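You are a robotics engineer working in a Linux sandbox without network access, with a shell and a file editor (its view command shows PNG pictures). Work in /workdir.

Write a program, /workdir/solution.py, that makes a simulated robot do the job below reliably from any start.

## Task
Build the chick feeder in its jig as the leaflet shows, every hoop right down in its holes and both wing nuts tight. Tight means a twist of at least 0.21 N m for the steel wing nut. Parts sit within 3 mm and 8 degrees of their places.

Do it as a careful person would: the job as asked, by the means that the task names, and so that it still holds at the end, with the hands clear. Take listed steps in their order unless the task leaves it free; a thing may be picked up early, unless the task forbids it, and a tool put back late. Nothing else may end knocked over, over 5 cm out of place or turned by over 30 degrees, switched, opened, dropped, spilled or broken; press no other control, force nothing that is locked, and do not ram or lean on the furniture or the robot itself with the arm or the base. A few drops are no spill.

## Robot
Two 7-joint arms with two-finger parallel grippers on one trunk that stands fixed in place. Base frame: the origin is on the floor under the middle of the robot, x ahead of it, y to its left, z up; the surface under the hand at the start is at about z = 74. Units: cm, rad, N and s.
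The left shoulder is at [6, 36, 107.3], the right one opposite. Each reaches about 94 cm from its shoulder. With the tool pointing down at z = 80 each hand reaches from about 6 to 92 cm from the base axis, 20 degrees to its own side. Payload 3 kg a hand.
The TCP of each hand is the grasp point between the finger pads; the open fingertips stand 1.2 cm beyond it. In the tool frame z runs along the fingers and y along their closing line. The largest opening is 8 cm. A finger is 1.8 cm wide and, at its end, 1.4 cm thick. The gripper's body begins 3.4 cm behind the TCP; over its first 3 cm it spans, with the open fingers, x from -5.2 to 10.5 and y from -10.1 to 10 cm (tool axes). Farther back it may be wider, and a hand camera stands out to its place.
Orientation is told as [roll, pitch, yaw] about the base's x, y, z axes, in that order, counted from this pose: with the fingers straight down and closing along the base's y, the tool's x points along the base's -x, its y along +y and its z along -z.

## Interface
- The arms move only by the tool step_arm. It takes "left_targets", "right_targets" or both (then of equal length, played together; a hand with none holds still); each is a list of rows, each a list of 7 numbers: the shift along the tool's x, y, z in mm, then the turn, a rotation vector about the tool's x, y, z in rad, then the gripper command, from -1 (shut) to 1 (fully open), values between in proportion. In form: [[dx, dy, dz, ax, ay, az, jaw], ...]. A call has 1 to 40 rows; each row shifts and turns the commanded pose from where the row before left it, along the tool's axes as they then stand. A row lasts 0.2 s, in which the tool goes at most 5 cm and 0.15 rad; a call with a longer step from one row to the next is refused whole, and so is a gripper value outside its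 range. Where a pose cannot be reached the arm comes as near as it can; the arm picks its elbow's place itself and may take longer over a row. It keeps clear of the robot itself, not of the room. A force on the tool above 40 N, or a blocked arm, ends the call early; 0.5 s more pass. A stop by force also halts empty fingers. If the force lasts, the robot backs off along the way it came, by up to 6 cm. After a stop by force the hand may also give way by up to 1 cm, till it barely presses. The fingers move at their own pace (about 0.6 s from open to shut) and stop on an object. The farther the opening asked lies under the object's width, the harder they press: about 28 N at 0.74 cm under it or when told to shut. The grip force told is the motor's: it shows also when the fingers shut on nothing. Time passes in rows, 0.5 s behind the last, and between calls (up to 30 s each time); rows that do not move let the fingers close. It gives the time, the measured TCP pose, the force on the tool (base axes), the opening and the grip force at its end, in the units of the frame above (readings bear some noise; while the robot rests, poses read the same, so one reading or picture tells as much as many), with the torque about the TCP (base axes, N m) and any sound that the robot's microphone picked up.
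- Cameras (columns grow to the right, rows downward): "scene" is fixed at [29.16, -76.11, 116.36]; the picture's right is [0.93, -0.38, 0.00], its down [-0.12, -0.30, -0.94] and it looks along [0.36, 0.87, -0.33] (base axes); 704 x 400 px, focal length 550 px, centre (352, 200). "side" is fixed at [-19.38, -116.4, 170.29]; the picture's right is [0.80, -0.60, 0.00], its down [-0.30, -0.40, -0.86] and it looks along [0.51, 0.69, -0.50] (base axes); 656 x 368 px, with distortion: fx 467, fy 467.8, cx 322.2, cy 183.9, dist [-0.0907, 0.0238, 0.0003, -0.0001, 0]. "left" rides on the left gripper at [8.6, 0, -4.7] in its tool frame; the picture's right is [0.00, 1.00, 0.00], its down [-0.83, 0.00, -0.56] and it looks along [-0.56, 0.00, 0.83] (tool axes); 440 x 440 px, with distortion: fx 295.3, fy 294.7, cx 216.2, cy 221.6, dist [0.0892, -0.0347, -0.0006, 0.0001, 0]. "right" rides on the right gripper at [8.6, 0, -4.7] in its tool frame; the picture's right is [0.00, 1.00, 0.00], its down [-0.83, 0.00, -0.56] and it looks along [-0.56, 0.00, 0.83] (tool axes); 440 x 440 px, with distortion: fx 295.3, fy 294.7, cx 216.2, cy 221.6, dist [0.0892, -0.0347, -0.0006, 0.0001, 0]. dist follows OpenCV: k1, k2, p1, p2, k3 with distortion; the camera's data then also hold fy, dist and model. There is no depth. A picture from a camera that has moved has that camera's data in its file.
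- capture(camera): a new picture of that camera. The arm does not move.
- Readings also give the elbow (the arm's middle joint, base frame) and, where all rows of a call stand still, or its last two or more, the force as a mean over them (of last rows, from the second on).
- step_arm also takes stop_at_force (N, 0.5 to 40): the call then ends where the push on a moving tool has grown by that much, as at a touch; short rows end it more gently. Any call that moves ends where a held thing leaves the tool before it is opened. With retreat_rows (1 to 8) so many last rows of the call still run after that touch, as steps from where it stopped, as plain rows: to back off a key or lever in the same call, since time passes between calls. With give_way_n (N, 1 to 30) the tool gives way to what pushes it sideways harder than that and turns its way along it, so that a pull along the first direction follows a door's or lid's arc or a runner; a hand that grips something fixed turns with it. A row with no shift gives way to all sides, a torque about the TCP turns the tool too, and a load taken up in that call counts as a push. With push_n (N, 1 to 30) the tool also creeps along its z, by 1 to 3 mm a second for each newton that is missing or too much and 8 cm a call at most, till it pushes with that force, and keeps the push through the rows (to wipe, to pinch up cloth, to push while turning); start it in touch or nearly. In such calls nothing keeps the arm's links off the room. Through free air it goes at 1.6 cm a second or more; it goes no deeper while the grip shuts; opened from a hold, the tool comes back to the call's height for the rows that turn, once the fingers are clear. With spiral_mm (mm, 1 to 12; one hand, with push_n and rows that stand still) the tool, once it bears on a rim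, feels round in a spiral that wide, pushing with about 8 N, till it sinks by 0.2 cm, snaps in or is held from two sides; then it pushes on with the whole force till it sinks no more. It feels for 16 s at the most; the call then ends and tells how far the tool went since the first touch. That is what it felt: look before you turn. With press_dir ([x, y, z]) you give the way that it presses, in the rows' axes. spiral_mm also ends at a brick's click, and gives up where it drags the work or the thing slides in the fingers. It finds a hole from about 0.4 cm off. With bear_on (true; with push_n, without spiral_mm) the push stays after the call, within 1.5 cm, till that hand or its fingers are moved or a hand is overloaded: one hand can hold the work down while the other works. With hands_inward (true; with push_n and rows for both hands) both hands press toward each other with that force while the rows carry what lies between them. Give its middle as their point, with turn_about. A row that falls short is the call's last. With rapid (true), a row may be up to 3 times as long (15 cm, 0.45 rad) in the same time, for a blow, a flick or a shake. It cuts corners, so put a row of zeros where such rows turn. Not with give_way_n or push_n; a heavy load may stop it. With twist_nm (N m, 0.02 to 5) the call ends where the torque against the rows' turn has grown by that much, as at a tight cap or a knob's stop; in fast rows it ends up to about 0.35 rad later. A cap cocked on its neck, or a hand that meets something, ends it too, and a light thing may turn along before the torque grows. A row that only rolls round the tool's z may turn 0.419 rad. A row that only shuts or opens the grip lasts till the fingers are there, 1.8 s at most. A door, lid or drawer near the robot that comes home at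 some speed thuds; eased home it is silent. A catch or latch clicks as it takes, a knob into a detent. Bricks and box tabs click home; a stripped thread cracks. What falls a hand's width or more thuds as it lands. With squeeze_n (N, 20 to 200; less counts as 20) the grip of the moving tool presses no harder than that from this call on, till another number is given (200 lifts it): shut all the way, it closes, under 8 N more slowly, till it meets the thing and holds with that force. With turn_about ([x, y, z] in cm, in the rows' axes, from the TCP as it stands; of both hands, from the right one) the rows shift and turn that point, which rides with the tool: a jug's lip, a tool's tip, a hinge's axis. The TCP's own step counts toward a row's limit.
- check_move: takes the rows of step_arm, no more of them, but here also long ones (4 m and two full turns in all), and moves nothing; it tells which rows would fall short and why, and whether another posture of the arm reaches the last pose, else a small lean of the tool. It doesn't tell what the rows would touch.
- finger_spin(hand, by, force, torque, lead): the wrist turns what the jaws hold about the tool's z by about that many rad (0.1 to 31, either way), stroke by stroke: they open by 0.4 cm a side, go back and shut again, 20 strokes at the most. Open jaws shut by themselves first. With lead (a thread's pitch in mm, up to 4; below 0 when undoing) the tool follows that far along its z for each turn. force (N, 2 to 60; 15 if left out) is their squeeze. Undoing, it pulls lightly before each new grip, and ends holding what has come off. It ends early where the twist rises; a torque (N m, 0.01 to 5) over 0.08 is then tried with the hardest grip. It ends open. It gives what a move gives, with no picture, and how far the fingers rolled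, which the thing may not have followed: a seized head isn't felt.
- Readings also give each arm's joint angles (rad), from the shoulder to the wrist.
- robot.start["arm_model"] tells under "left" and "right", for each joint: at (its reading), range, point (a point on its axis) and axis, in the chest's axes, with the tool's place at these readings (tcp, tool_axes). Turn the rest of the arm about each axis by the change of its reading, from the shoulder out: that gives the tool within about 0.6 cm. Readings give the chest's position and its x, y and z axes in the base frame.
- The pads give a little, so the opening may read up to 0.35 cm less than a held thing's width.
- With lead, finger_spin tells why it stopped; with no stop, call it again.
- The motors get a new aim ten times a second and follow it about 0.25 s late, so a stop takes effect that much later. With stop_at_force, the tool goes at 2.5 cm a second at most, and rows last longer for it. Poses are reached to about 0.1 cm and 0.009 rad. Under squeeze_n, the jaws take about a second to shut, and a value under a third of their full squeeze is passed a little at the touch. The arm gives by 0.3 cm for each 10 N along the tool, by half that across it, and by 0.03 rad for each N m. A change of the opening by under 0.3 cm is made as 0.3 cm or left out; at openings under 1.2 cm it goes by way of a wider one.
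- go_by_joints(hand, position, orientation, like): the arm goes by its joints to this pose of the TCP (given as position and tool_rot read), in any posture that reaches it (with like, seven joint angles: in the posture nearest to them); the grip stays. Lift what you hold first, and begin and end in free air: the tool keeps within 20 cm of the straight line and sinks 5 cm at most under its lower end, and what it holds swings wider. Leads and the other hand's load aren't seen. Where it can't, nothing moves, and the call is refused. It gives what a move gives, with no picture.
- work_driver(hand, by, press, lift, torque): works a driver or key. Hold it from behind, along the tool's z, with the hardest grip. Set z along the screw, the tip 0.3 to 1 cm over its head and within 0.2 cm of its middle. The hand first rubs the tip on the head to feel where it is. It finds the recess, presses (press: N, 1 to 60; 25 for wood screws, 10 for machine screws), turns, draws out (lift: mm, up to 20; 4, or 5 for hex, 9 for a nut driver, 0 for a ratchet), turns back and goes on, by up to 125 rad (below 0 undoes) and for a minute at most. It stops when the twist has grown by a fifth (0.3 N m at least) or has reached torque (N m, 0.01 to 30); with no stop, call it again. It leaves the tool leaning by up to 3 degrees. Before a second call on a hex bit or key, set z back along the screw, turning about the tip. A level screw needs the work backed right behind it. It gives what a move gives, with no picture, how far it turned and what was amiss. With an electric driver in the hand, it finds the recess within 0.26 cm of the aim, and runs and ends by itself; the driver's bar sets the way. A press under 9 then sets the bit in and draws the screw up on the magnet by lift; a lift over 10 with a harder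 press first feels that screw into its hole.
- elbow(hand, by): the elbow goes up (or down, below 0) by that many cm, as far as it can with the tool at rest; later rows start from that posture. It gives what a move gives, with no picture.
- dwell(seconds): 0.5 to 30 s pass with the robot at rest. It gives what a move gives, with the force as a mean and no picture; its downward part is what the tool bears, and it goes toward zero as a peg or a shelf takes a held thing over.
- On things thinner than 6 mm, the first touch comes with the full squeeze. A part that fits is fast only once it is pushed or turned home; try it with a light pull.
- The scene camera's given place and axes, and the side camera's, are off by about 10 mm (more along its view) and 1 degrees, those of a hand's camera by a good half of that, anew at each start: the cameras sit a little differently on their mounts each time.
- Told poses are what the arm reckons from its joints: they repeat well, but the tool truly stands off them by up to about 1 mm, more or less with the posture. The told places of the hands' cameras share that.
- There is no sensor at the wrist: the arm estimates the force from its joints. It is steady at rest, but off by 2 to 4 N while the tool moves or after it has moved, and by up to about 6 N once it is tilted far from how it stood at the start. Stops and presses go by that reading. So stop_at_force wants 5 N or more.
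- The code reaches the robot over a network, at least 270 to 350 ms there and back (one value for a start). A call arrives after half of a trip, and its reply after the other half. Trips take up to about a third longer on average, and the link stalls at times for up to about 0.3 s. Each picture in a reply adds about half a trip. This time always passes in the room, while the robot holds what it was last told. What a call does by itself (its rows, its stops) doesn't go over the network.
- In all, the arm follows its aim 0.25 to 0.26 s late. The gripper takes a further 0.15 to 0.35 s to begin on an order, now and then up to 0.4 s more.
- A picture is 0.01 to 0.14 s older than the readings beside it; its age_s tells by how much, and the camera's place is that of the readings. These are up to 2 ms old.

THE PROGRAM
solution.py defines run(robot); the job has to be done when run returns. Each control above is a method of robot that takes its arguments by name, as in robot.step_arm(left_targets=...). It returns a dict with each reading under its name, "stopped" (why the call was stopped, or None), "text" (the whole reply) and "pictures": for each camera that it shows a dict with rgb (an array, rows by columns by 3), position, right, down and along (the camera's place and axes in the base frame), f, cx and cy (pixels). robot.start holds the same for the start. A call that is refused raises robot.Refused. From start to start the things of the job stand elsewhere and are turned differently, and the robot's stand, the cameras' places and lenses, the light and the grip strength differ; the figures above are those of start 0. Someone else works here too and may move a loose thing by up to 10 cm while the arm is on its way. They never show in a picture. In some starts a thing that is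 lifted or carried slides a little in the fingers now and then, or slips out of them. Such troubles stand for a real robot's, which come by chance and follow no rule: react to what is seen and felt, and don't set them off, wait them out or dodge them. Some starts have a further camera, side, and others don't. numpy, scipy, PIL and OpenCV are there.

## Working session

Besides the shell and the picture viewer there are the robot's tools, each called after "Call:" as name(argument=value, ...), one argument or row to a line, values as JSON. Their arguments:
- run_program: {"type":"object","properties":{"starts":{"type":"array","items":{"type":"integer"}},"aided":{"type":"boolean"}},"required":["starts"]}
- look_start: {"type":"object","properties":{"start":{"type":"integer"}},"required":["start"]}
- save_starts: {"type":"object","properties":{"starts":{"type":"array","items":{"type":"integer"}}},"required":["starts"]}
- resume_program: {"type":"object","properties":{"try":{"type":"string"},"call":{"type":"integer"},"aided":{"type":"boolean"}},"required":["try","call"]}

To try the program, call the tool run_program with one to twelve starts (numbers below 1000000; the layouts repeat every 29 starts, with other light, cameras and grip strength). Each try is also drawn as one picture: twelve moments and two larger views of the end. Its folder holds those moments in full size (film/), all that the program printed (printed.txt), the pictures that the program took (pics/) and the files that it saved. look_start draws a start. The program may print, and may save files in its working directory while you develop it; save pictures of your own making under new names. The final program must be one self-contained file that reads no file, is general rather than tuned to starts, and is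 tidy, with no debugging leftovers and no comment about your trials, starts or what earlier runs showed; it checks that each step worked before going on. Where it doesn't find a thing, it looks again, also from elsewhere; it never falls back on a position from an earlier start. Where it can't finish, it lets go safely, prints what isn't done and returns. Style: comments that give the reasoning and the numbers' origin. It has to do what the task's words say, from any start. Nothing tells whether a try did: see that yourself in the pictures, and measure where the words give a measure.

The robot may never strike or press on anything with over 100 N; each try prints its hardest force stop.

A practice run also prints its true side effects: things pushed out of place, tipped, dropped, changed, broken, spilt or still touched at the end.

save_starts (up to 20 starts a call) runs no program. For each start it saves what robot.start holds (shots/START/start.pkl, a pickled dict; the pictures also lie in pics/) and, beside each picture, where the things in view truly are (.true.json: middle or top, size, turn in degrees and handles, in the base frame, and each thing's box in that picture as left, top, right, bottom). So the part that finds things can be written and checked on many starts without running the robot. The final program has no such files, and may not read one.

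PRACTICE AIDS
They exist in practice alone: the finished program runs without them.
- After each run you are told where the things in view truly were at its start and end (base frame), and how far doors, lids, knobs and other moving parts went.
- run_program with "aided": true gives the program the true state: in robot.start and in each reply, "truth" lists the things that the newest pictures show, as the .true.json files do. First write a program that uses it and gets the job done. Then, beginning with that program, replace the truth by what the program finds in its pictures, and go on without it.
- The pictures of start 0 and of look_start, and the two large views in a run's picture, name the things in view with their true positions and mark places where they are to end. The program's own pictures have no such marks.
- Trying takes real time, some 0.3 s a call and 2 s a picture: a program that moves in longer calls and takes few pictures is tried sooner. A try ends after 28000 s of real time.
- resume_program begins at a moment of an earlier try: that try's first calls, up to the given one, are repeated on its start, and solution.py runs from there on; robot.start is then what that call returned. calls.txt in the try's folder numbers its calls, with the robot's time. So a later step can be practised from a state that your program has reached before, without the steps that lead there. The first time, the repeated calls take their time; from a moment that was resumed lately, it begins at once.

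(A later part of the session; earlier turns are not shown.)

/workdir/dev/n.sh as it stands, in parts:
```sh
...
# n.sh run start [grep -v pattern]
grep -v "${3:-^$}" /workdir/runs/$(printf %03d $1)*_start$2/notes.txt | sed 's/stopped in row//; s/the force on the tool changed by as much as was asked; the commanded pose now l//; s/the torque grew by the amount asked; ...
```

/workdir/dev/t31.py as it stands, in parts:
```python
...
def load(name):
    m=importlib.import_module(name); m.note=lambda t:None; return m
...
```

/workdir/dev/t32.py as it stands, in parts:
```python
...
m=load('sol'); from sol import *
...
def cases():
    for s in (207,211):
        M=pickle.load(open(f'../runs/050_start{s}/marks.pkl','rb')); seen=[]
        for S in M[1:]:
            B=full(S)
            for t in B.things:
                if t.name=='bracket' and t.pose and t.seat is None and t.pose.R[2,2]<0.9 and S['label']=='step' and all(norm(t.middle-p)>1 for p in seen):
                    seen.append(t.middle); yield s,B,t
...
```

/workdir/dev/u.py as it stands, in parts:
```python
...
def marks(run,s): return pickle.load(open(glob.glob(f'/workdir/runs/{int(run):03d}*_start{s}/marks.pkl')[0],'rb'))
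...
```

Call:
run_program(
  starts=[215,216,217,218,219,220,221,222],
  aided=true,
)

```text
start 215: the program ran to its end; ended at 1096 s after 531 calls; force stops 0; side effects: none; picture: runs/052_start215/film.png
truly, at the start (base frame, cm): trough partition middle [57.1, 25.6, 77.2], turned -126.0 degrees; trough partition middle [54.7, 22.4, 77.2], turned -126.0 degrees; wire hoop middle [72.1, 21.0, 77.5], turned -79.0 degrees; wire hoop middle [72.7, 17.8, 77.5], turned -79.0 degrees; wire hoop middle [73.3, 14.6, 77.5], turned -79.0 degrees; wire hoop middle [73.9, 11.5, 77.5], turned -79.0 degrees; wire hoop middle [74.4, 8.3, 77.5], turned -79.0 degrees; wire hoop middle [75.0, 5.3, 77.5], turned -79.0 degrees; wire hoop middle [75.6, 2.0, 77.5], turned -79.0 degrees; wire hoop middle [76.2, -1.0, 77.5], turned -79.0 degrees; fork bracket middle [48.7, -18.2, 80.2], turned 134.0 degrees; fork bracket middle [54.5, -35.4, 80.2], turned -39.0 degrees; red spinner bar middle [79.3, -19.4, 74.8], turned -99.0 degrees; steel wing nut middle [68.1, -19.4, 74.7], turned -102.0 degrees; steel wing nut middle [72.7, -17.5, 74.7], turned -99.0 degrees; partition block middle [55.9, 24.0, 75.0], turned -126.0 degrees
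truly, at the end (base frame, cm): trough partition middle [59.1, -12.6, 78.1], turned -90.0 degrees; trough partition middle [59.1, -1.4, 78.1], turned -90.0 degrees; wire hoop middle [59.0, 3.0, 80.9], turned -90.0 degrees; wire hoop middle [59.1, 0.3, 80.9], turned -90.0 degrees; wire hoop middle [59.1, -2.6, 80.9], turned -90.0 degrees; wire hoop middle [59.0, -5.4, 80.9], turned -90.0 degrees; wire hoop middle [59.1, -8.2, 80.9], turned -90.0 degrees; wire hoop middle [59.1, -11.0, 80.9], turned -90.0 degrees; wire hoop middle [59.1, -13.8, 80.9], turned -90.0 degrees; wire hoop middle [59.0, -16.6, 80.9], turned -90.0 degrees; fork bracket middle [42.4, -14.7, 76.0], turned -23.0 degrees; fork bracket middle [54.5, -35.4, 80.2], turned -39.0 degrees; red spinner bar middle [79.3, -19.4, 74.8], turned -99.0 degrees; steel wing nut middle [39.6, 12.8, 75.0], turned -122.0 degrees; steel wing nut middle [40.1, -6.3, 75.0], turned 1.0 degrees; partition block middle [55.9, 24.0, 75.0], turned -126.0 degrees
bra FAILED(no hand can get at the fallen bracket @1058)

start 216: the program ran to its end; ended at 2489 s after 1164 calls; force stops 0; side effects: feeder post1 was dropped, not set down; feeder post0 was dropped, not set down; picture: runs/052_start216/film.png
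truly, at the start (base frame, cm): trough partition middle [48.2, 19.5, 77.2], turned -111.0 degrees; trough partition middle [46.8, 15.8, 77.2], turned -111.0 degrees; wire hoop middle [77.1, 28.4, 77.5], turned -93.0 degrees; wire hoop middle [76.9, 25.1, 77.5], turned -93.0 degrees; wire hoop middle [76.8, 21.9, 77.5], turned -93.0 degrees; wire hoop middle [76.6, 18.7, 77.5], turned -93.0 degrees; wire hoop middle [76.5, 15.5, 77.5], turned -93.0 degrees; wire hoop middle [76.3, 12.4, 77.5], turned -93.0 degrees; wire hoop middle [76.2, 9.1, 77.5], turned -93.0 degrees; wire hoop middle [76.0, 6.0, 77.5], turned -93.0 degrees; fork bracket middle [69.3, -19.7, 80.2], turned 42.0 degrees; fork bracket middle [46.5, -19.9, 80.2], turned 66.0 degrees; red spinner bar middle [77.2, -21.1, 74.8], turned -91.0 degrees; steel wing nut middle [69.8, -11.5, 74.7], turned -112.0 degrees; steel wing nut middle [61.8, -25.8, 74.7], turned 178.0 degrees; partition block middle [47.5, 17.7, 75.0], turned -111.0 degrees
truly, at the end (base frame, cm): trough partition middle [59.1, 3.6, 78.1], turned -90.0 degrees; trough partition middle [59.1, -7.6, 78.1], turned -90.0 degrees; wire hoop middle [59.0, 8.1, 80.9], turned -90.0 degrees; wire hoop middle [59.1, 5.3, 80.9], turned -90.0 degrees; wire hoop middle [59.1, 2.5, 80.9], turned -90.0 degrees; wire hoop middle [59.0, -0.8, 80.9], turned -90.0 degrees; wire hoop middle [59.0, -3.2, 80.9], turned -90.0 degrees; wire hoop middle [59.0, -5.9, 80.9], turned -90.0 degrees; wire hoop middle [59.1, -8.8, 80.9], turned -90.0 degrees; wire hoop middle [59.1, -11.6, 80.9], turned -90.0 degrees; fork bracket middle [59.1, 13.4, 81.7], turned 90.0 degrees; fork bracket middle [59.0, -17.3, 81.7], turned -90.0 degrees; red spinner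 bar middle [77.1, -21.1, 74.8], turned -91.0 degrees; steel wing nut middle [37.3, -1.6, 75.0], turned 53.0 degrees; steel wing nut middle [50.8, -35.0, 75.0], turned -89.0 degrees; partition block middle [47.5, 17.6, 75.0], turned -112.0 degrees
bra bra bra

start 217: the program ran to its end; ended at 1630 s after 740 calls; force stops 1, the hardest at 40 N; side effects: none; picture: runs/052_start217/film.png
truly, at the start (base frame, cm): trough partition middle [69.4, 38.8, 77.2], turned -118.0 degrees; trough partition middle [67.6, 35.3, 77.2], turned -118.0 degrees; wire hoop middle [80.2, 29.5, 77.5], turned -88.0 degrees; wire hoop middle [80.3, 26.2, 77.5], turned -88.0 degrees; wire hoop middle [80.4, 23.0, 77.5], turned -88.0 degrees; wire hoop middle [80.5, 19.8, 77.5], turned -88.0 degrees; wire hoop middle [80.7, 16.7, 77.5], turned -88.0 degrees; wire hoop middle [80.8, 13.6, 77.5], turned -88.0 degrees; wire hoop middle [80.9, 10.3, 77.5], turned -88.0 degrees; wire hoop middle [81.0, 7.2, 77.5], turned -88.0 degrees; fork bracket middle [40.9, -8.1, 80.2], turned 174.0 degrees; fork bracket middle [70.3, -28.9, 80.2], turned -71.0 degrees; red spinner bar middle [76.8, -20.4, 74.8], turned 94.0 degrees; steel wing nut middle [83.1, -1.2, 74.7], turned 174.0 degrees; steel wing nut middle [71.7, -13.9, 74.7], turned 97.0 degrees; partition block middle [68.5, 37.1, 75.0], turned -118.0 degrees
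truly, at the end (base frame, cm): trough partition middle [63.9, -2.6, 78.1], turned -90.0 degrees; trough partition middle [63.9, 8.6, 78.1], turned -90.0 degrees; wire hoop middle [63.9, 12.5, 80.9], turned -90.0 degrees; wire hoop middle [63.9, 10.3, 80.9], turned -90.0 degrees; wire hoop middle [63.9, 7.5, 80.9], turned -90.0 degrees; wire hoop middle [64.0, 4.7, 80.9], turned -90.0 degrees; wire hoop middle [63.9, 1.8, 80.9], turned -90.0 degrees; wire hoop middle [63.9, -0.9, 80.9], turned -90.0 degrees; wire hoop middle [63.9, -3.8, 80.9], turned -90.0 degrees; wire hoop middle [63.9, -6.5, 80.9], turned -90.0 degrees; fork bracket middle [63.8, 18.4, 81.7], turned 90.0 degrees; fork bracket middle [63.9, -12.3, 81.7], turned -89.0 degrees; red spinner bar middle [76.8, -20.4, 74.8], turned 94.0 degrees; steel wing nut middle [40.6, 14.6, 75.0], turned 44.0 degrees; steel wing nut middle [50.8, -28.8, 75.0], turned 134.0 degrees; partition block middle [68.5, 37.1, 75.0], turned -117.0 degrees
bra bra bra

start 218: the program ran to its end; ended at 1083 s after 508 calls; force stops 0; side effects: none; picture: runs/052_start218/film.png
truly, at the start (base frame, cm): trough partition middle [48.5, 25.4, 77.2], turned -91.0 degrees; trough partition middle [48.5, 21.4, 77.2], turned -91.0 degrees; wire hoop middle [77.3, 32.9, 77.5], turned -102.0 degrees; wire hoop middle [76.6, 29.6, 77.5], turned -102.0 degrees; wire hoop middle [75.9, 26.5, 77.5], turned -102.0 degrees; wire hoop middle [75.3, 23.4, 77.5], turned -102.0 degrees; wire hoop middle [74.6, 20.2, 77.5], turned -102.0 degrees; wire hoop middle [74.0, 17.2, 77.5], turned -102.0 degrees; wire hoop middle [73.3, 14.0, 77.5], turned -102.0 degrees; wire hoop middle [72.6, 10.9, 77.5],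 turned -102.0 degrees; fork bracket middle [46.0, -32.8, 80.2], turned -93.0 degrees; fork bracket middle [57.8, -29.6, 80.2], turned -163.0 degrees; red spinner bar middle [79.1, -10.2, 74.8], turned -97.0 degrees; steel wing nut middle [69.0, 2.9, 74.7], turned -76.0 degrees; steel wing nut middle [70.4, -12.6, 74.7], turned 11.0 degrees; partition block middle [48.5, 23.4, 75.0], turned -91.0 degrees
truly, at the end (base frame, cm): trough partition middle [59.1, 8.6, 78.1], turned -90.0 degrees; trough partition middle [59.1, -2.5, 78.1], turned -90.0 degrees; wire hoop middle [59.1, 13.1, 80.9], turned -90.0 degrees; wire hoop middle [59.1, 10.3, 80.9], turned -90.0 degrees; wire hoop middle [59.1, 6.9, 80.9], turned -90.0 degrees; wire hoop middle [59.1, 4.7, 80.9], turned -90.0 degrees; wire hoop middle [59.1, 1.8, 80.9], turned -90.0 degrees; wire hoop middle [59.1, -1.0, 80.9], turned -90.0 degrees; wire hoop middle [59.1, -3.8, 80.9], turned -90.0 degrees; wire hoop middle [59.0, -6.6, 80.9], turned -90.0 degrees; fork bracket middle [46.0, -32.8, 80.2], turned -93.0 degrees; fork bracket middle [40.4, 2.2, 77.0], turned 19.0 degrees; red spinner bar middle [79.1, -10.2, 74.8], turned -97.0 degrees; steel wing nut middle [36.3, -2.3, 74.6], turned 142.0 degrees; steel wing nut middle [40.1, -13.3, 75.0], turned 0.0 degrees; partition block middle [48.5, 23.5, 75.0], turned -91.0 degrees
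bra FAILED(no hand can get at the fallen bracket @1050)

start 219: the program ran to its end; ended at 1209 s after 563 calls; force stops 0; side effects: none; picture: runs/052_start219/film.png
truly, at the start (base frame, cm): trough partition middle [58.5, 25.9, 77.2], turned -63.0 degrees; trough partition middle [60.3, 22.4, 77.2], turned -63.0 degrees; wire hoop middle [74.9, 14.9, 77.5], turned -94.0 degrees; wire hoop middle [74.6, 11.6, 77.5], turned -94.0 degrees; wire hoop middle [74.4, 8.4, 77.5], turned -94.0 degrees; wire hoop middle [74.2, 5.2, 77.5], turned -94.0 degrees; wire hoop middle [74.0, 2.0, 77.5], turned -94.0 degrees; wire hoop middle [73.7, -1.1, 77.5], turned -94.0 degrees; wire hoop middle [73.5, -4.4, 77.5], turned -94.0 degrees; wire hoop middle [73.3, -7.5, 77.5], turned -94.0 degrees; fork bracket middle [56.5, -40.9, 80.2], turned 141.0 degrees; fork bracket middle [48.9, -24.6, 80.2], turned 172.0 degrees; red spinner bar middle [76.2, -26.4, 74.8], turned 94.0 degrees; steel wing nut middle [67.8, -16.3, 74.7], turned 38.0 degrees; steel wing nut middle [69.8, -21.4, 74.7], turned 101.0 degrees; partition block middle [59.4, 24.1, 75.0], turned -63.0 degrees
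truly, at the end (base frame, cm): trough partition middle [59.0, -1.4, 78.1], turned -90.0 degrees; trough partition middle [59.0, -12.6, 78.1], turned -90.0 degrees; wire hoop middle [59.1, 2.5, 80.9], turned -90.0 degrees; wire hoop middle [59.0, 0.3, 80.9], turned -90.0 degrees; wire hoop middle [59.0, -2.6, 80.9], turned -90.0 degrees; wire hoop middle [59.0, -5.4, 80.9], turned -90.0 degrees; wire hoop middle [58.9, -8.1, 80.9], turned -90.0 degrees; wire hoop middle [58.9, -11.0, 80.9], turned -90.0 degrees; wire hoop middle [58.9, -13.7, 80.9], turned -90.0 degrees; wire hoop middle [58.9, -16.5, 80.9], turned -90.0 degrees; fork bracket middle [66.1, -42.4, 74.1], turned -19.0 degrees; fork bracket middle [41.4, 19.6, 80.2], turned -45.0 degrees; red spinner bar middle [76.2, -26.4, 74.8], turned 94.0 degrees; steel wing nut middle [70.9, -10.1, 74.7], turned 177.0 degrees; steel wing nut middle [39.6, -6.5, 75.0], turned 45.0 degrees; partition block middle [59.4, 24.1, 75.0], turned -62.0 degrees
bra bra FAILED(no hand can get at the fallen bracket @1173)

start 220: the program ran to its end; ended at 1556 s after 722 calls; force stops 0; side effects: none; picture: runs/052_start220/film.png
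truly, at the start (base frame, cm): trough partition middle [55.4, 24.5, 77.2], turned -88.0 degrees; trough partition middle [55.6, 20.5, 77.2], turned -88.0 degrees; wire hoop middle [74.5, 20.1, 77.5], turned -97.0 degrees; wire hoop middle [74.1, 16.8, 77.5], turned -97.0 degrees; wire hoop middle [73.7, 13.6, 77.5], turned -97.0 degrees; wire hoop middle [73.3, 10.4, 77.5], turned -97.0 degrees; wire hoop middle [72.9, 7.3, 77.5], turned -97.0 degrees; wire hoop middle [72.5, 4.2, 77.5], turned -97.0 degrees; wire hoop middle [72.1, 0.9, 77.5], turned -97.0 degrees; wire hoop middle [71.7, -2.2, 77.5], turned -97.0 degrees; fork bracket middle [57.2, -35.2, 80.2], turned -85.0 degrees; fork bracket middle [63.8, -44.9, 80.2], turned -156.0 degrees; red spinner bar middle [42.4, -21.1, 74.8], turned 71.0 degrees; steel wing nut middle [75.3, -14.9, 74.7], turned -77.0 degrees; steel wing nut middle [69.7, -32.5, 74.7], turned 132.0 degrees; feeder trough middle [59.0, -7.0, 77.3], turned -90.0 degrees
truly, at the end (base frame, cm): trough partition middle [59.0, -1.4, 78.1], turned -90.0 degrees; trough partition middle [59.0, -12.6, 78.1], turned -90.0 degrees; wire hoop middle [37.4, 18.2, 74.2], turned -24.0 degrees; wire hoop middle [58.9, -0.3, 80.9], turned -90.0 degrees; wire hoop middle [59.0, -2.6, 80.9], turned -90.0 degrees; wire hoop middle [59.0, -5.3, 80.9], turned -90.0 degrees; wire hoop middle [59.0, -8.2, 80.9], turned -90.0 degrees; wire hoop middle [59.0, -11.0, 80.9], turned -90.0 degrees; wire hoop middle [59.1, -13.7, 80.9], turned -90.0 degrees; wire hoop middle [59.0, -16.6, 80.9], turned -90.0 degrees; fork bracket middle [59.0, -22.3, 81.7], turned -90.0 degrees; fork bracket middle [59.0, 8.3, 81.7], turned 90.0 degrees; red spinner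 bar middle [42.4, -21.1, 74.8], turned 71.0 degrees; steel wing nut middle [40.0, -6.2, 75.0], turned -12.0 degrees; steel wing nut middle [44.5, 0.5, 75.0], turned 48.0 degrees; partition block middle [55.5, 22.4, 75.0], turned -87.0 degrees
bra bra bra

start 221: the program ran to its end; ended at 1669 s after 748 calls; force stops 0; side effects: none; picture: runs/052_start221/film.png
truly, at the start (base frame, cm): trough partition middle [51.4, 26.5, 77.2], turned -103.0 degrees; trough partition middle [50.5, 22.6, 77.2], turned -103.0 degrees; wire hoop middle [75.8, 27.9, 77.5], turned -88.0 degrees; wire hoop middle [75.9, 24.6, 77.5], turned -88.0 degrees; wire hoop middle [76.0, 21.4, 77.5], turned -88.0 degrees; wire hoop middle [76.1, 18.2, 77.5], turned -88.0 degrees; wire hoop middle [76.3, 15.0, 77.5], turned -88.0 degrees; wire hoop middle [76.4, 11.9, 77.5], turned -88.0 degrees; wire hoop middle [76.5, 8.6, 77.5], turned -88.0 degrees; wire hoop middle [76.6, 5.5, 77.5], turned -88.0 degrees; fork bracket middle [45.5, -14.9, 80.2], turned 43.0 degrees; fork bracket middle [61.7, -29.9, 80.2], turned 83.0 degrees; red spinner bar middle [78.9, -23.6, 74.8], turned -86.0 degrees; steel wing nut middle [67.1, -10.3, 74.7], turned -78.0 degrees; steel wing nut middle [72.1, -3.6, 75.0], turned -75.0 degrees; feeder trough middle [59.0, -2.0, 77.3], turned -90.0 degrees
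truly, at the end (base frame, cm): trough partition middle [59.1, 3.6, 78.1], turned -90.0 degrees; trough partition middle [59.1, -7.6, 78.1], turned -90.0 degrees; wire hoop middle [59.0, 7.5, 80.9], turned -90.0 degrees; wire hoop middle [59.1, 5.2, 80.9], turned -90.0 degrees; wire hoop middle [59.0, 2.3, 80.9], turned -90.0 degrees; wire hoop middle [59.1, -0.5, 80.9], turned -90.0 degrees; wire hoop middle [59.1, -3.3, 80.9], turned -90.0 degrees; wire hoop middle [59.2, -6.1, 80.9], turned -90.0 degrees; wire hoop middle [59.1, -8.9, 80.9], turned -90.0 degrees; wire hoop middle [59.1, -11.7, 80.9], turned -90.0 degrees; fork bracket middle [59.1, -17.4, 81.7], turned -90.0 degrees; fork bracket middle [59.0, 13.4, 81.7], turned 90.0 degrees; red spinner bar middle [78.9, -23.6, 74.8], turned -86.0 degrees; steel wing nut middle [39.4, 13.5, 75.0], turned 136.0 degrees; steel wing nut middle [40.1, 0.0, 75.0], turned 90.0 degrees; partition block middle [50.9, 24.6, 75.0], turned -103.0 degrees
bra bra bra

start 222: the program ran to its end; ended at 1861 s after 808 calls; force stops 0; side effects: none; picture: runs/052_start222/film.png
truly, at the start (base frame, cm): trough partition middle [55.7, 31.9, 77.2], turned -106.0 degrees; trough partition middle [54.6, 28.1, 77.2], turned -106.0 degrees; wire hoop middle [75.7, 26.7, 77.5], turned -97.0 degrees; wire hoop middle [75.3, 23.4, 77.5], turned -97.0 degrees; wire hoop middle [75.0, 20.2, 77.5], turned -97.0 degrees; wire hoop middle [74.6, 17.0, 77.5], turned -97.0 degrees; wire hoop middle [74.2, 13.9, 77.5], turned -97.0 degrees; wire hoop middle [73.8, 10.8, 77.5], turned -97.0 degrees; wire hoop middle [73.4, 7.5, 77.5], turned -97.0 degrees; wire hoop middle [73.0, 4.4, 77.5], turned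 -97.0 degrees; fork bracket middle [71.6, -24.3, 80.2], turned 28.0 degrees; fork bracket middle [47.0, -16.7, 80.2], turned 71.0 degrees; red spinner bar middle [78.0, -20.1, 74.8], turned -90.0 degrees; steel wing nut middle [68.3, -6.1, 74.7], turned 16.0 degrees; steel wing nut middle [72.2, -14.7, 74.7], turned -121.0 degrees; partition block middle [55.2, 30.0, 75.0], turned -106.0 degrees
truly, at the end (base frame, cm): trough partition middle [59.1, -7.6, 78.1], turned -90.0 degrees; trough partition middle [59.1, 3.6, 78.1], turned -90.0 degrees; wire hoop middle [59.0, 8.1, 80.9], turned -90.0 degrees; wire hoop middle [59.1, 4.7, 80.9], turned -90.0 degrees; wire hoop middle [59.1, 2.5, 80.9], turned -90.0 degrees; wire hoop middle [59.1, -0.4, 80.9], turned -90.0 degrees; wire hoop middle [59.0, -3.2, 80.9], turned -90.0 degrees; wire hoop middle [59.1, -6.0, 80.9], turned -90.0 degrees; wire hoop middle [59.1, -8.8, 80.9], turned -90.0 degrees; wire hoop middle [59.0, -11.5, 80.9], turned -90.0 degrees; fork bracket middle [59.0, -17.3, 81.7], turned -90.0 degrees; fork bracket middle [59.0, 13.4, 81.7], turned 90.0 degrees; red spinner bar middle [78.0, -20.1, 74.8], turned -90.0 degrees; steel wing nut middle [38.7, -2.2, 74.7], turned -169.0 degrees; steel wing nut middle [59.0, -42.0, 75.0], turned -110.0 degrees; partition block middle [55.2, 30.0, 75.0], turned -106.0 degrees
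bra bra bra
```

```bash
cd /workdir; for s in 215 218 219; do echo == $s; grep "FAILED\|fallen\|regrip\|DROP\|STUCK\|seek" runs/052_start$s/notes.txt | sed 's/array//g; s/  */ /g' | cut -c1-150 | tail -6; done; echo; grep -h "fallen bracket 0\|DROP" runs/052_start2{16,20}/notes.txt | sed 's/array//g; s/  */ /g' | cut -c1-120; grep -h "STUCK\|set down [1-9N]\|STOP.*40" runs/052*/notes.txt | cut -c1-150; cd dev; sed -i "s/for s in (207,211):/for s in (215,218,219):/; s/050_start{s}\/marks.pkl','rb')); seen/052_start{s}\/marks.pkl','rb')); seen/" t32.py; python3 - <<'EOF'
import pickle
for s in (215,218,219):
    M=pickle.load(open(f'../runs/052_start{s}/marks.pkl','rb')); print([m['label'] for m in M[-3:]])
EOF
```

```text
== 215
1059 #189 FAILED no hand can get at the fallen bracket
 regrip(bench, thing)
 File "solution.py", line 2321, in regrip
 raise Trouble(f"no hand can get at the fallen {thing.name}")
<run_path>.Trouble: no hand can get at the fallen bracket
1059 #189 P no hand can get at the fallen bracket. Not done: bracket 1, bracket 2, left wing nut, right wing nut, spinner bar
== 218
1050 #182 FAILED no hand can get at the fallen bracket
 regrip(bench, thing)
 File "solution.py", line 2321, in regrip
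 raise Trouble(f"no hand can get at the fallen {thing.name}")
<run_path>.Trouble: no hand can get at the fallen bracket
1050 #182 P no hand can get at the fallen bracket. Not done: bracket 1, bracket 2, left wing nut, right wing nut, spinner bar
== 219
1174 #188 FAILED no hand can get at the fallen bracket
 regrip(bench, thing)
 File "solution.py", line 2321, in regrip
 raise Trouble(f"no hand can get at the fallen {thing.name}")
<run_path>.Trouble: no hand can get at the fallen bracket
1174 #188 P no hand can get at the fallen bracket. Not done: bracket 1, bracket 2, left wing nut, right wing nut, spinner bar

 746 #138 DROP bracket [10.6 1.4 12.8]
 782 #145 fallen bracket 0.86 (([44.1, -4.4, 76.1]), ([ 0.01, -1. , -0.01])) [([42.3, -6.3, 76.0], -175.0, 90)]
 880 #155 fallen bracket 0.88 (([ 40. , -13.8, 76. ]), ([-0.01, -1. , -0.01])) [([38.1, -15.7, 76.0], -179.0, 90)]
 996 #165 fallen bracket 0.89 (([ 39.8, -21. , 76. ]), ([-0.01, -1. , -0.01])) [([37.9, -23.0, 76.0], -178.0, 90)]
1112 #175 fallen bracket 0.88 (([ 40. , -14.1, 76. ]), ([-0.01, -1. , -0.02])) [([38.1, -15.9, 76.0], -179.0, 90)]
1226 #185 fallen bracket 0.89 (([ 40.1, -21. , 76. ]), ([-0.02, -1. , -0.01])) [([38.1, -22.9, 76.0], -179.0, 90)]
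1340 #195 fallen bracket 0.88 (([ 40. , -14.2, 76. ]), ([-0.01, -1. , -0. ])) [([38.0, -16.0, 76.0], 180.0, 90)]
1442 #201 DROP bracket [ 6.6 -1.8 12.8]
1774 #254 fallen bracket 0.80 (([ 77.9, -14.5, 76.9]), ([-0.43, 0.87, -0.24])) [([78.2, -12.2, 75.6], 131.0, 104)]
1850 #264 fallen bracket 0.89 (([ 40.1, -41.8, 76. ]), ([-0.02, 1. , -0.01])) [([42.0, -39.9, 76.0], 89.0, 90)]
1936 #274 fallen bracket 0.88 (([ 39.8, -41.8, 78.4]), ([-0., 0., 1.])) [([41.8, -42.0, 80.2], -4.0, 0)]
1971 #277 DROP bracket [ 9.2 -3.8 10.8]
2007 #284 fallen bracket 0.89 (([69. , 0.7, 75.1]), ([ 1. , -0.01, 0.01])) [([68.7, -1.1, 77.0], 131.0, 90)]
2088 #294 fallen bracket 0.95 (([58. , 35. , 75.1]), ([ 1. , -0.01, 0.01])) [([58.0, 33.2, 77.0], 94.0, 90)]
2176 #304 fallen bracket 0.83 (([58., 42., 76.]), ([-0.02, -1. , -0. ])) [([59.9, 40.1, 76.0], -89.0, 90)]
2264 #314 fallen bracket 0.91 (([50. , 41.9, 78.4]), ([-0., -0., 1.])) [([50.0, 43.9, 80.2], 90.0, 0)]
2340 #327 fallen bracket 0.89 (([ 40.1, -21. , 76. ]), ([-0.01, -1. , -0.01])) [([38.1, -22.9, 76.0], -179.0, 90)]
2428 #337 fallen bracket 0.87 (([ 40. , -21.1, 78.3]), ([ 0., -0., 1.])) [([38.1, -22.9, 76.0], -179.0, 90)]
 877 #157 DROP bracket [14. -0.1 9.6]
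 916 #164 fallen bracket 0.82 (([54.5, 8.2, 76.8]), ([1. , 0.02, 0.08])) [([52.9, 7.8, 79.0], 0.0, 86)]
1008 #174 fallen bracket 0.87 (([40.1, 13.9, 78.3]), ([-0.01, -0. , 1. ])) [([41.5, 15.4, 80.2], 45.0, 0)]
1038 #177 DROP bracket [13.8 -0. 12.5]
1072 #184 fallen bracket 0.97 (([42.8, 5.7, 75. ]), ([ 1., -0., 0.])) [([41.0, 5.8, 77.0], 0.0, 90)]
1190 #194 fallen bracket 0.90 (([40. , 41.9, 75.9]), ([-0.01, 1. , 0.01])) [([42.0, 40.2, 76.0], 0.0, 90)]
1283 #204 fallen bracket 0.87 (([45.3, 42. , 78.3]), ([0., 0., 1.])) [([45.2, 40.1, 80.2], -90.0, 0)]
1315 #207 DROP bracket [ 8.4 -3.5 9.4]
1351 #214 fallen bracket 0.78 (([64.9, 1. , 79.4]), ([ 0.54, -0.2 , 0.82])) [([65.5, 1.6, 82.0], 17.0, 35)]
1466 #224 fallen bracket 0.89 (([40. , 13.9, 78.3]), ([-0.01, 0. , 1. ])) [([40.0, 15.9, 80.2], 90.0, 0)]
 927 #158 set down 24 of 38
 954 #158 STUCK right out of reach at [ 40.81 -27.58  89.54] for [ 40.505 -28.979 101.702] [ 0.337  0.168 -0.22   2.361 -2.873 -0.543  2.089] f reach,
1042 #168 set down 25 of 40
1070 #168 STUCK right out of reach at [ 40.74 -20.62  89.32] for [ 40.476 -22.049 101.702] [ 0.967  0.258 -0.724  2.321 -2.646 -0.572  2.058] each, ap
1158 #178 set down 24 of 38
1184 #178 STUCK right out of reach at [ 40.85 -27.63  89.47] for [ 40.529 -29.017 101.702] [ 0.389  0.169 -0.278  2.363 -2.854 -0.541  2.072]  approac
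1270 #188 set down 25 of 40
1298 #188 STUCK right out of reach at [ 40.73 -20.49  89.81] for [ 40.518 -21.944 101.702] [ 0.984  0.239 -0.733  2.323 -2.663 -0.569  2.072] ach, app
1383 #198 set down 24 of 38
1410 #198 STUCK right out of reach at [ 51.94 -26.14  87.18] for [ 62.619 -25.483  92.974] [ 0.866  0.501 -0.89   2.176 -2.199 -0.562  2.093] ached as
 189 #34 STOP stopped in row 5 (left hand): the force on the tool passed its limit at 40 N (the readings are from after the  [39.84  6.92 77.03] F[-3.
 197 #34 STOP stopped in row 9 (left hand): the force on the tool changed by as much as was asked; the commanded pose now li [40.43 14.29 76.93] F[-3.
 225 #46 STOP stopped in row 11 (right hand): the force on the tool changed by as much as was asked; the commanded pose now  [ 75.13 -40.76  75.25] F[
['step', 'step', 'mishap:15']
['step', 'step', 'mishap:15']
['mishap:16', 'step', 'mishap:15']
```

```bash
cd /workdir && for s in 215 218 219; do echo == $s; grep "^ *[0-9].*\(fallen bracket 0\|regrip\|DROP\|seek\)" runs/052_start$s/notes.txt | sed 's/array//g; s/  */ /g' | cut -c1-150 | tail -4; done; awk '$1>=1440 && $1<=1775' runs/052_start216/notes.txt | grep "seek" | cut -c1-50 | tr '\n' ' '; python3 - <<'EOF'
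import pickle
for s in (215,218,219):
    L=pickle.load(open(f'/workdir/runs/052_start{s}/log.pkl','rb')); print(s,len(L))
EOF
python3 - <<'EOF'
import pickle,numpy as np,cv2
ims=[]
for s in (215,218,219):
    L=pickle.load(open(f'/workdir/runs/052_start{s}/log.pkl','rb')); ims.append(np.vstack([L[i]['pic']['rgb'][:,:,::-1] for i in (-6,-2)]))
cv2.imwrite('/workdir/dev/o.png',np.hstack(ims))
EOF
```

```text
== 215
1013 #184 seek [(0.59, 56, -7, 78), (0.59, 56, -7, 78), (0.58, 56, -7, 78), (0.54, 56, -7, 79)]
1034 #186 seek [(0.49, 51, -33, 89), (0.49, 50, -33, 89), (0.49, 50, -33, 89), (0.49, 50, -33, 89)]
1059 #189 seek [(0.66, 56, -14, 77), (0.65, 56, -14, 77), (0.65, 56, -14, 77), (0.64, 56, -10, 77)]
1059 #189 fallen bracket 0.66 (([ 56.2, -13.7, 76.7]), ([ 0.31, -0.95, 0.07])) []
== 218
1006 #177 seek [(0.65, 56, 1, 77), (0.64, 56, 1, 77), (0.64, 56, 1, 77), (0.62, 56, 1, 77)]
1028 #179 seek [(0.67, 56, 1, 77), (0.66, 57, 1, 77), (0.66, 57, 1, 77), (0.64, 56, 2, 77)]
1050 #182 seek [(0.7, 56, 4, 78), (0.66, 56, 3, 77), (0.66, 56, 4, 78), (0.65, 56, 3, 78)]
1050 #182 fallen bracket 0.70 (([56.2, 4.4, 77.5]), ([0.42, 0.89, 0.16])) []
== 219
1138 #181 DROP bracket [-7.5 0.5 12.7]
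1146 #185 seek [(0.58, 56, -10, 78), (0.58, 56, -10, 78), (0.58, 56, -10, 78), (0.58, 56, -10, 78)]
1174 #188 seek [(0.71, 56, -7, 77), (0.7, 56, -7, 76), (0.7, 56, -7, 76), (0.68, 56, -7, 77)]
1174 #188 fallen bracket 0.71 (([55.9, -6.7, 76.7]), ([ 0.22, -0.97, -0.04])) []
1459 #205 seek [(0.54, 68, 3, 76), (0.53, 68, 4, 7 1483 #208 seek [(0.51, 68, 2, 75), (0.5, 68, 2, 75 1505 #211 seek [(0.43, 71, 8, 76), (0.43, 71, 8, 7 1527 #214 seek [(0.47, 67, 4, 79), (0.47, 67, 4, 7 1551 #217 seek [(0.44, 54, 7, 78), (0.44, 54, 8, 7 1568 #221 seek [(0.61, 71, 8, 75), (0.61, 71, 8, 7 1588 #224 seek [(0.52, 72, 7, 87), (0.52, 72, 6, 8 1609 #227 seek [(0.59, 62, -3, 77), (0.58, 62, -4, 1627 #231 seek [(0.75, 57, 1, 77), (0.75, 57, 1, 7 1648 #234 seek [(0.66, 56, -1, 78), (0.64, 56, 0,  1669 #237 seek [(0.46, 29, -6, 84), (0.44, 28, -6, 1692 #241 seek [(0.38, 53, 33, 76), (0.38, 53, 32, 1715 #244 seek [(0.36, 54, 30, 87), (0.36, 54, 29, 1735 #247 seek [(0.52, 52, 25, 76), (0.52, 51, 25, 1753 #251 seek [(0.71, 78, -14, 77), (0.71, 78, -1 1774 #254 seek [(0.8, 78, -15, 77), (0.8, 78, -15, 215 190
218 183
219 189
```

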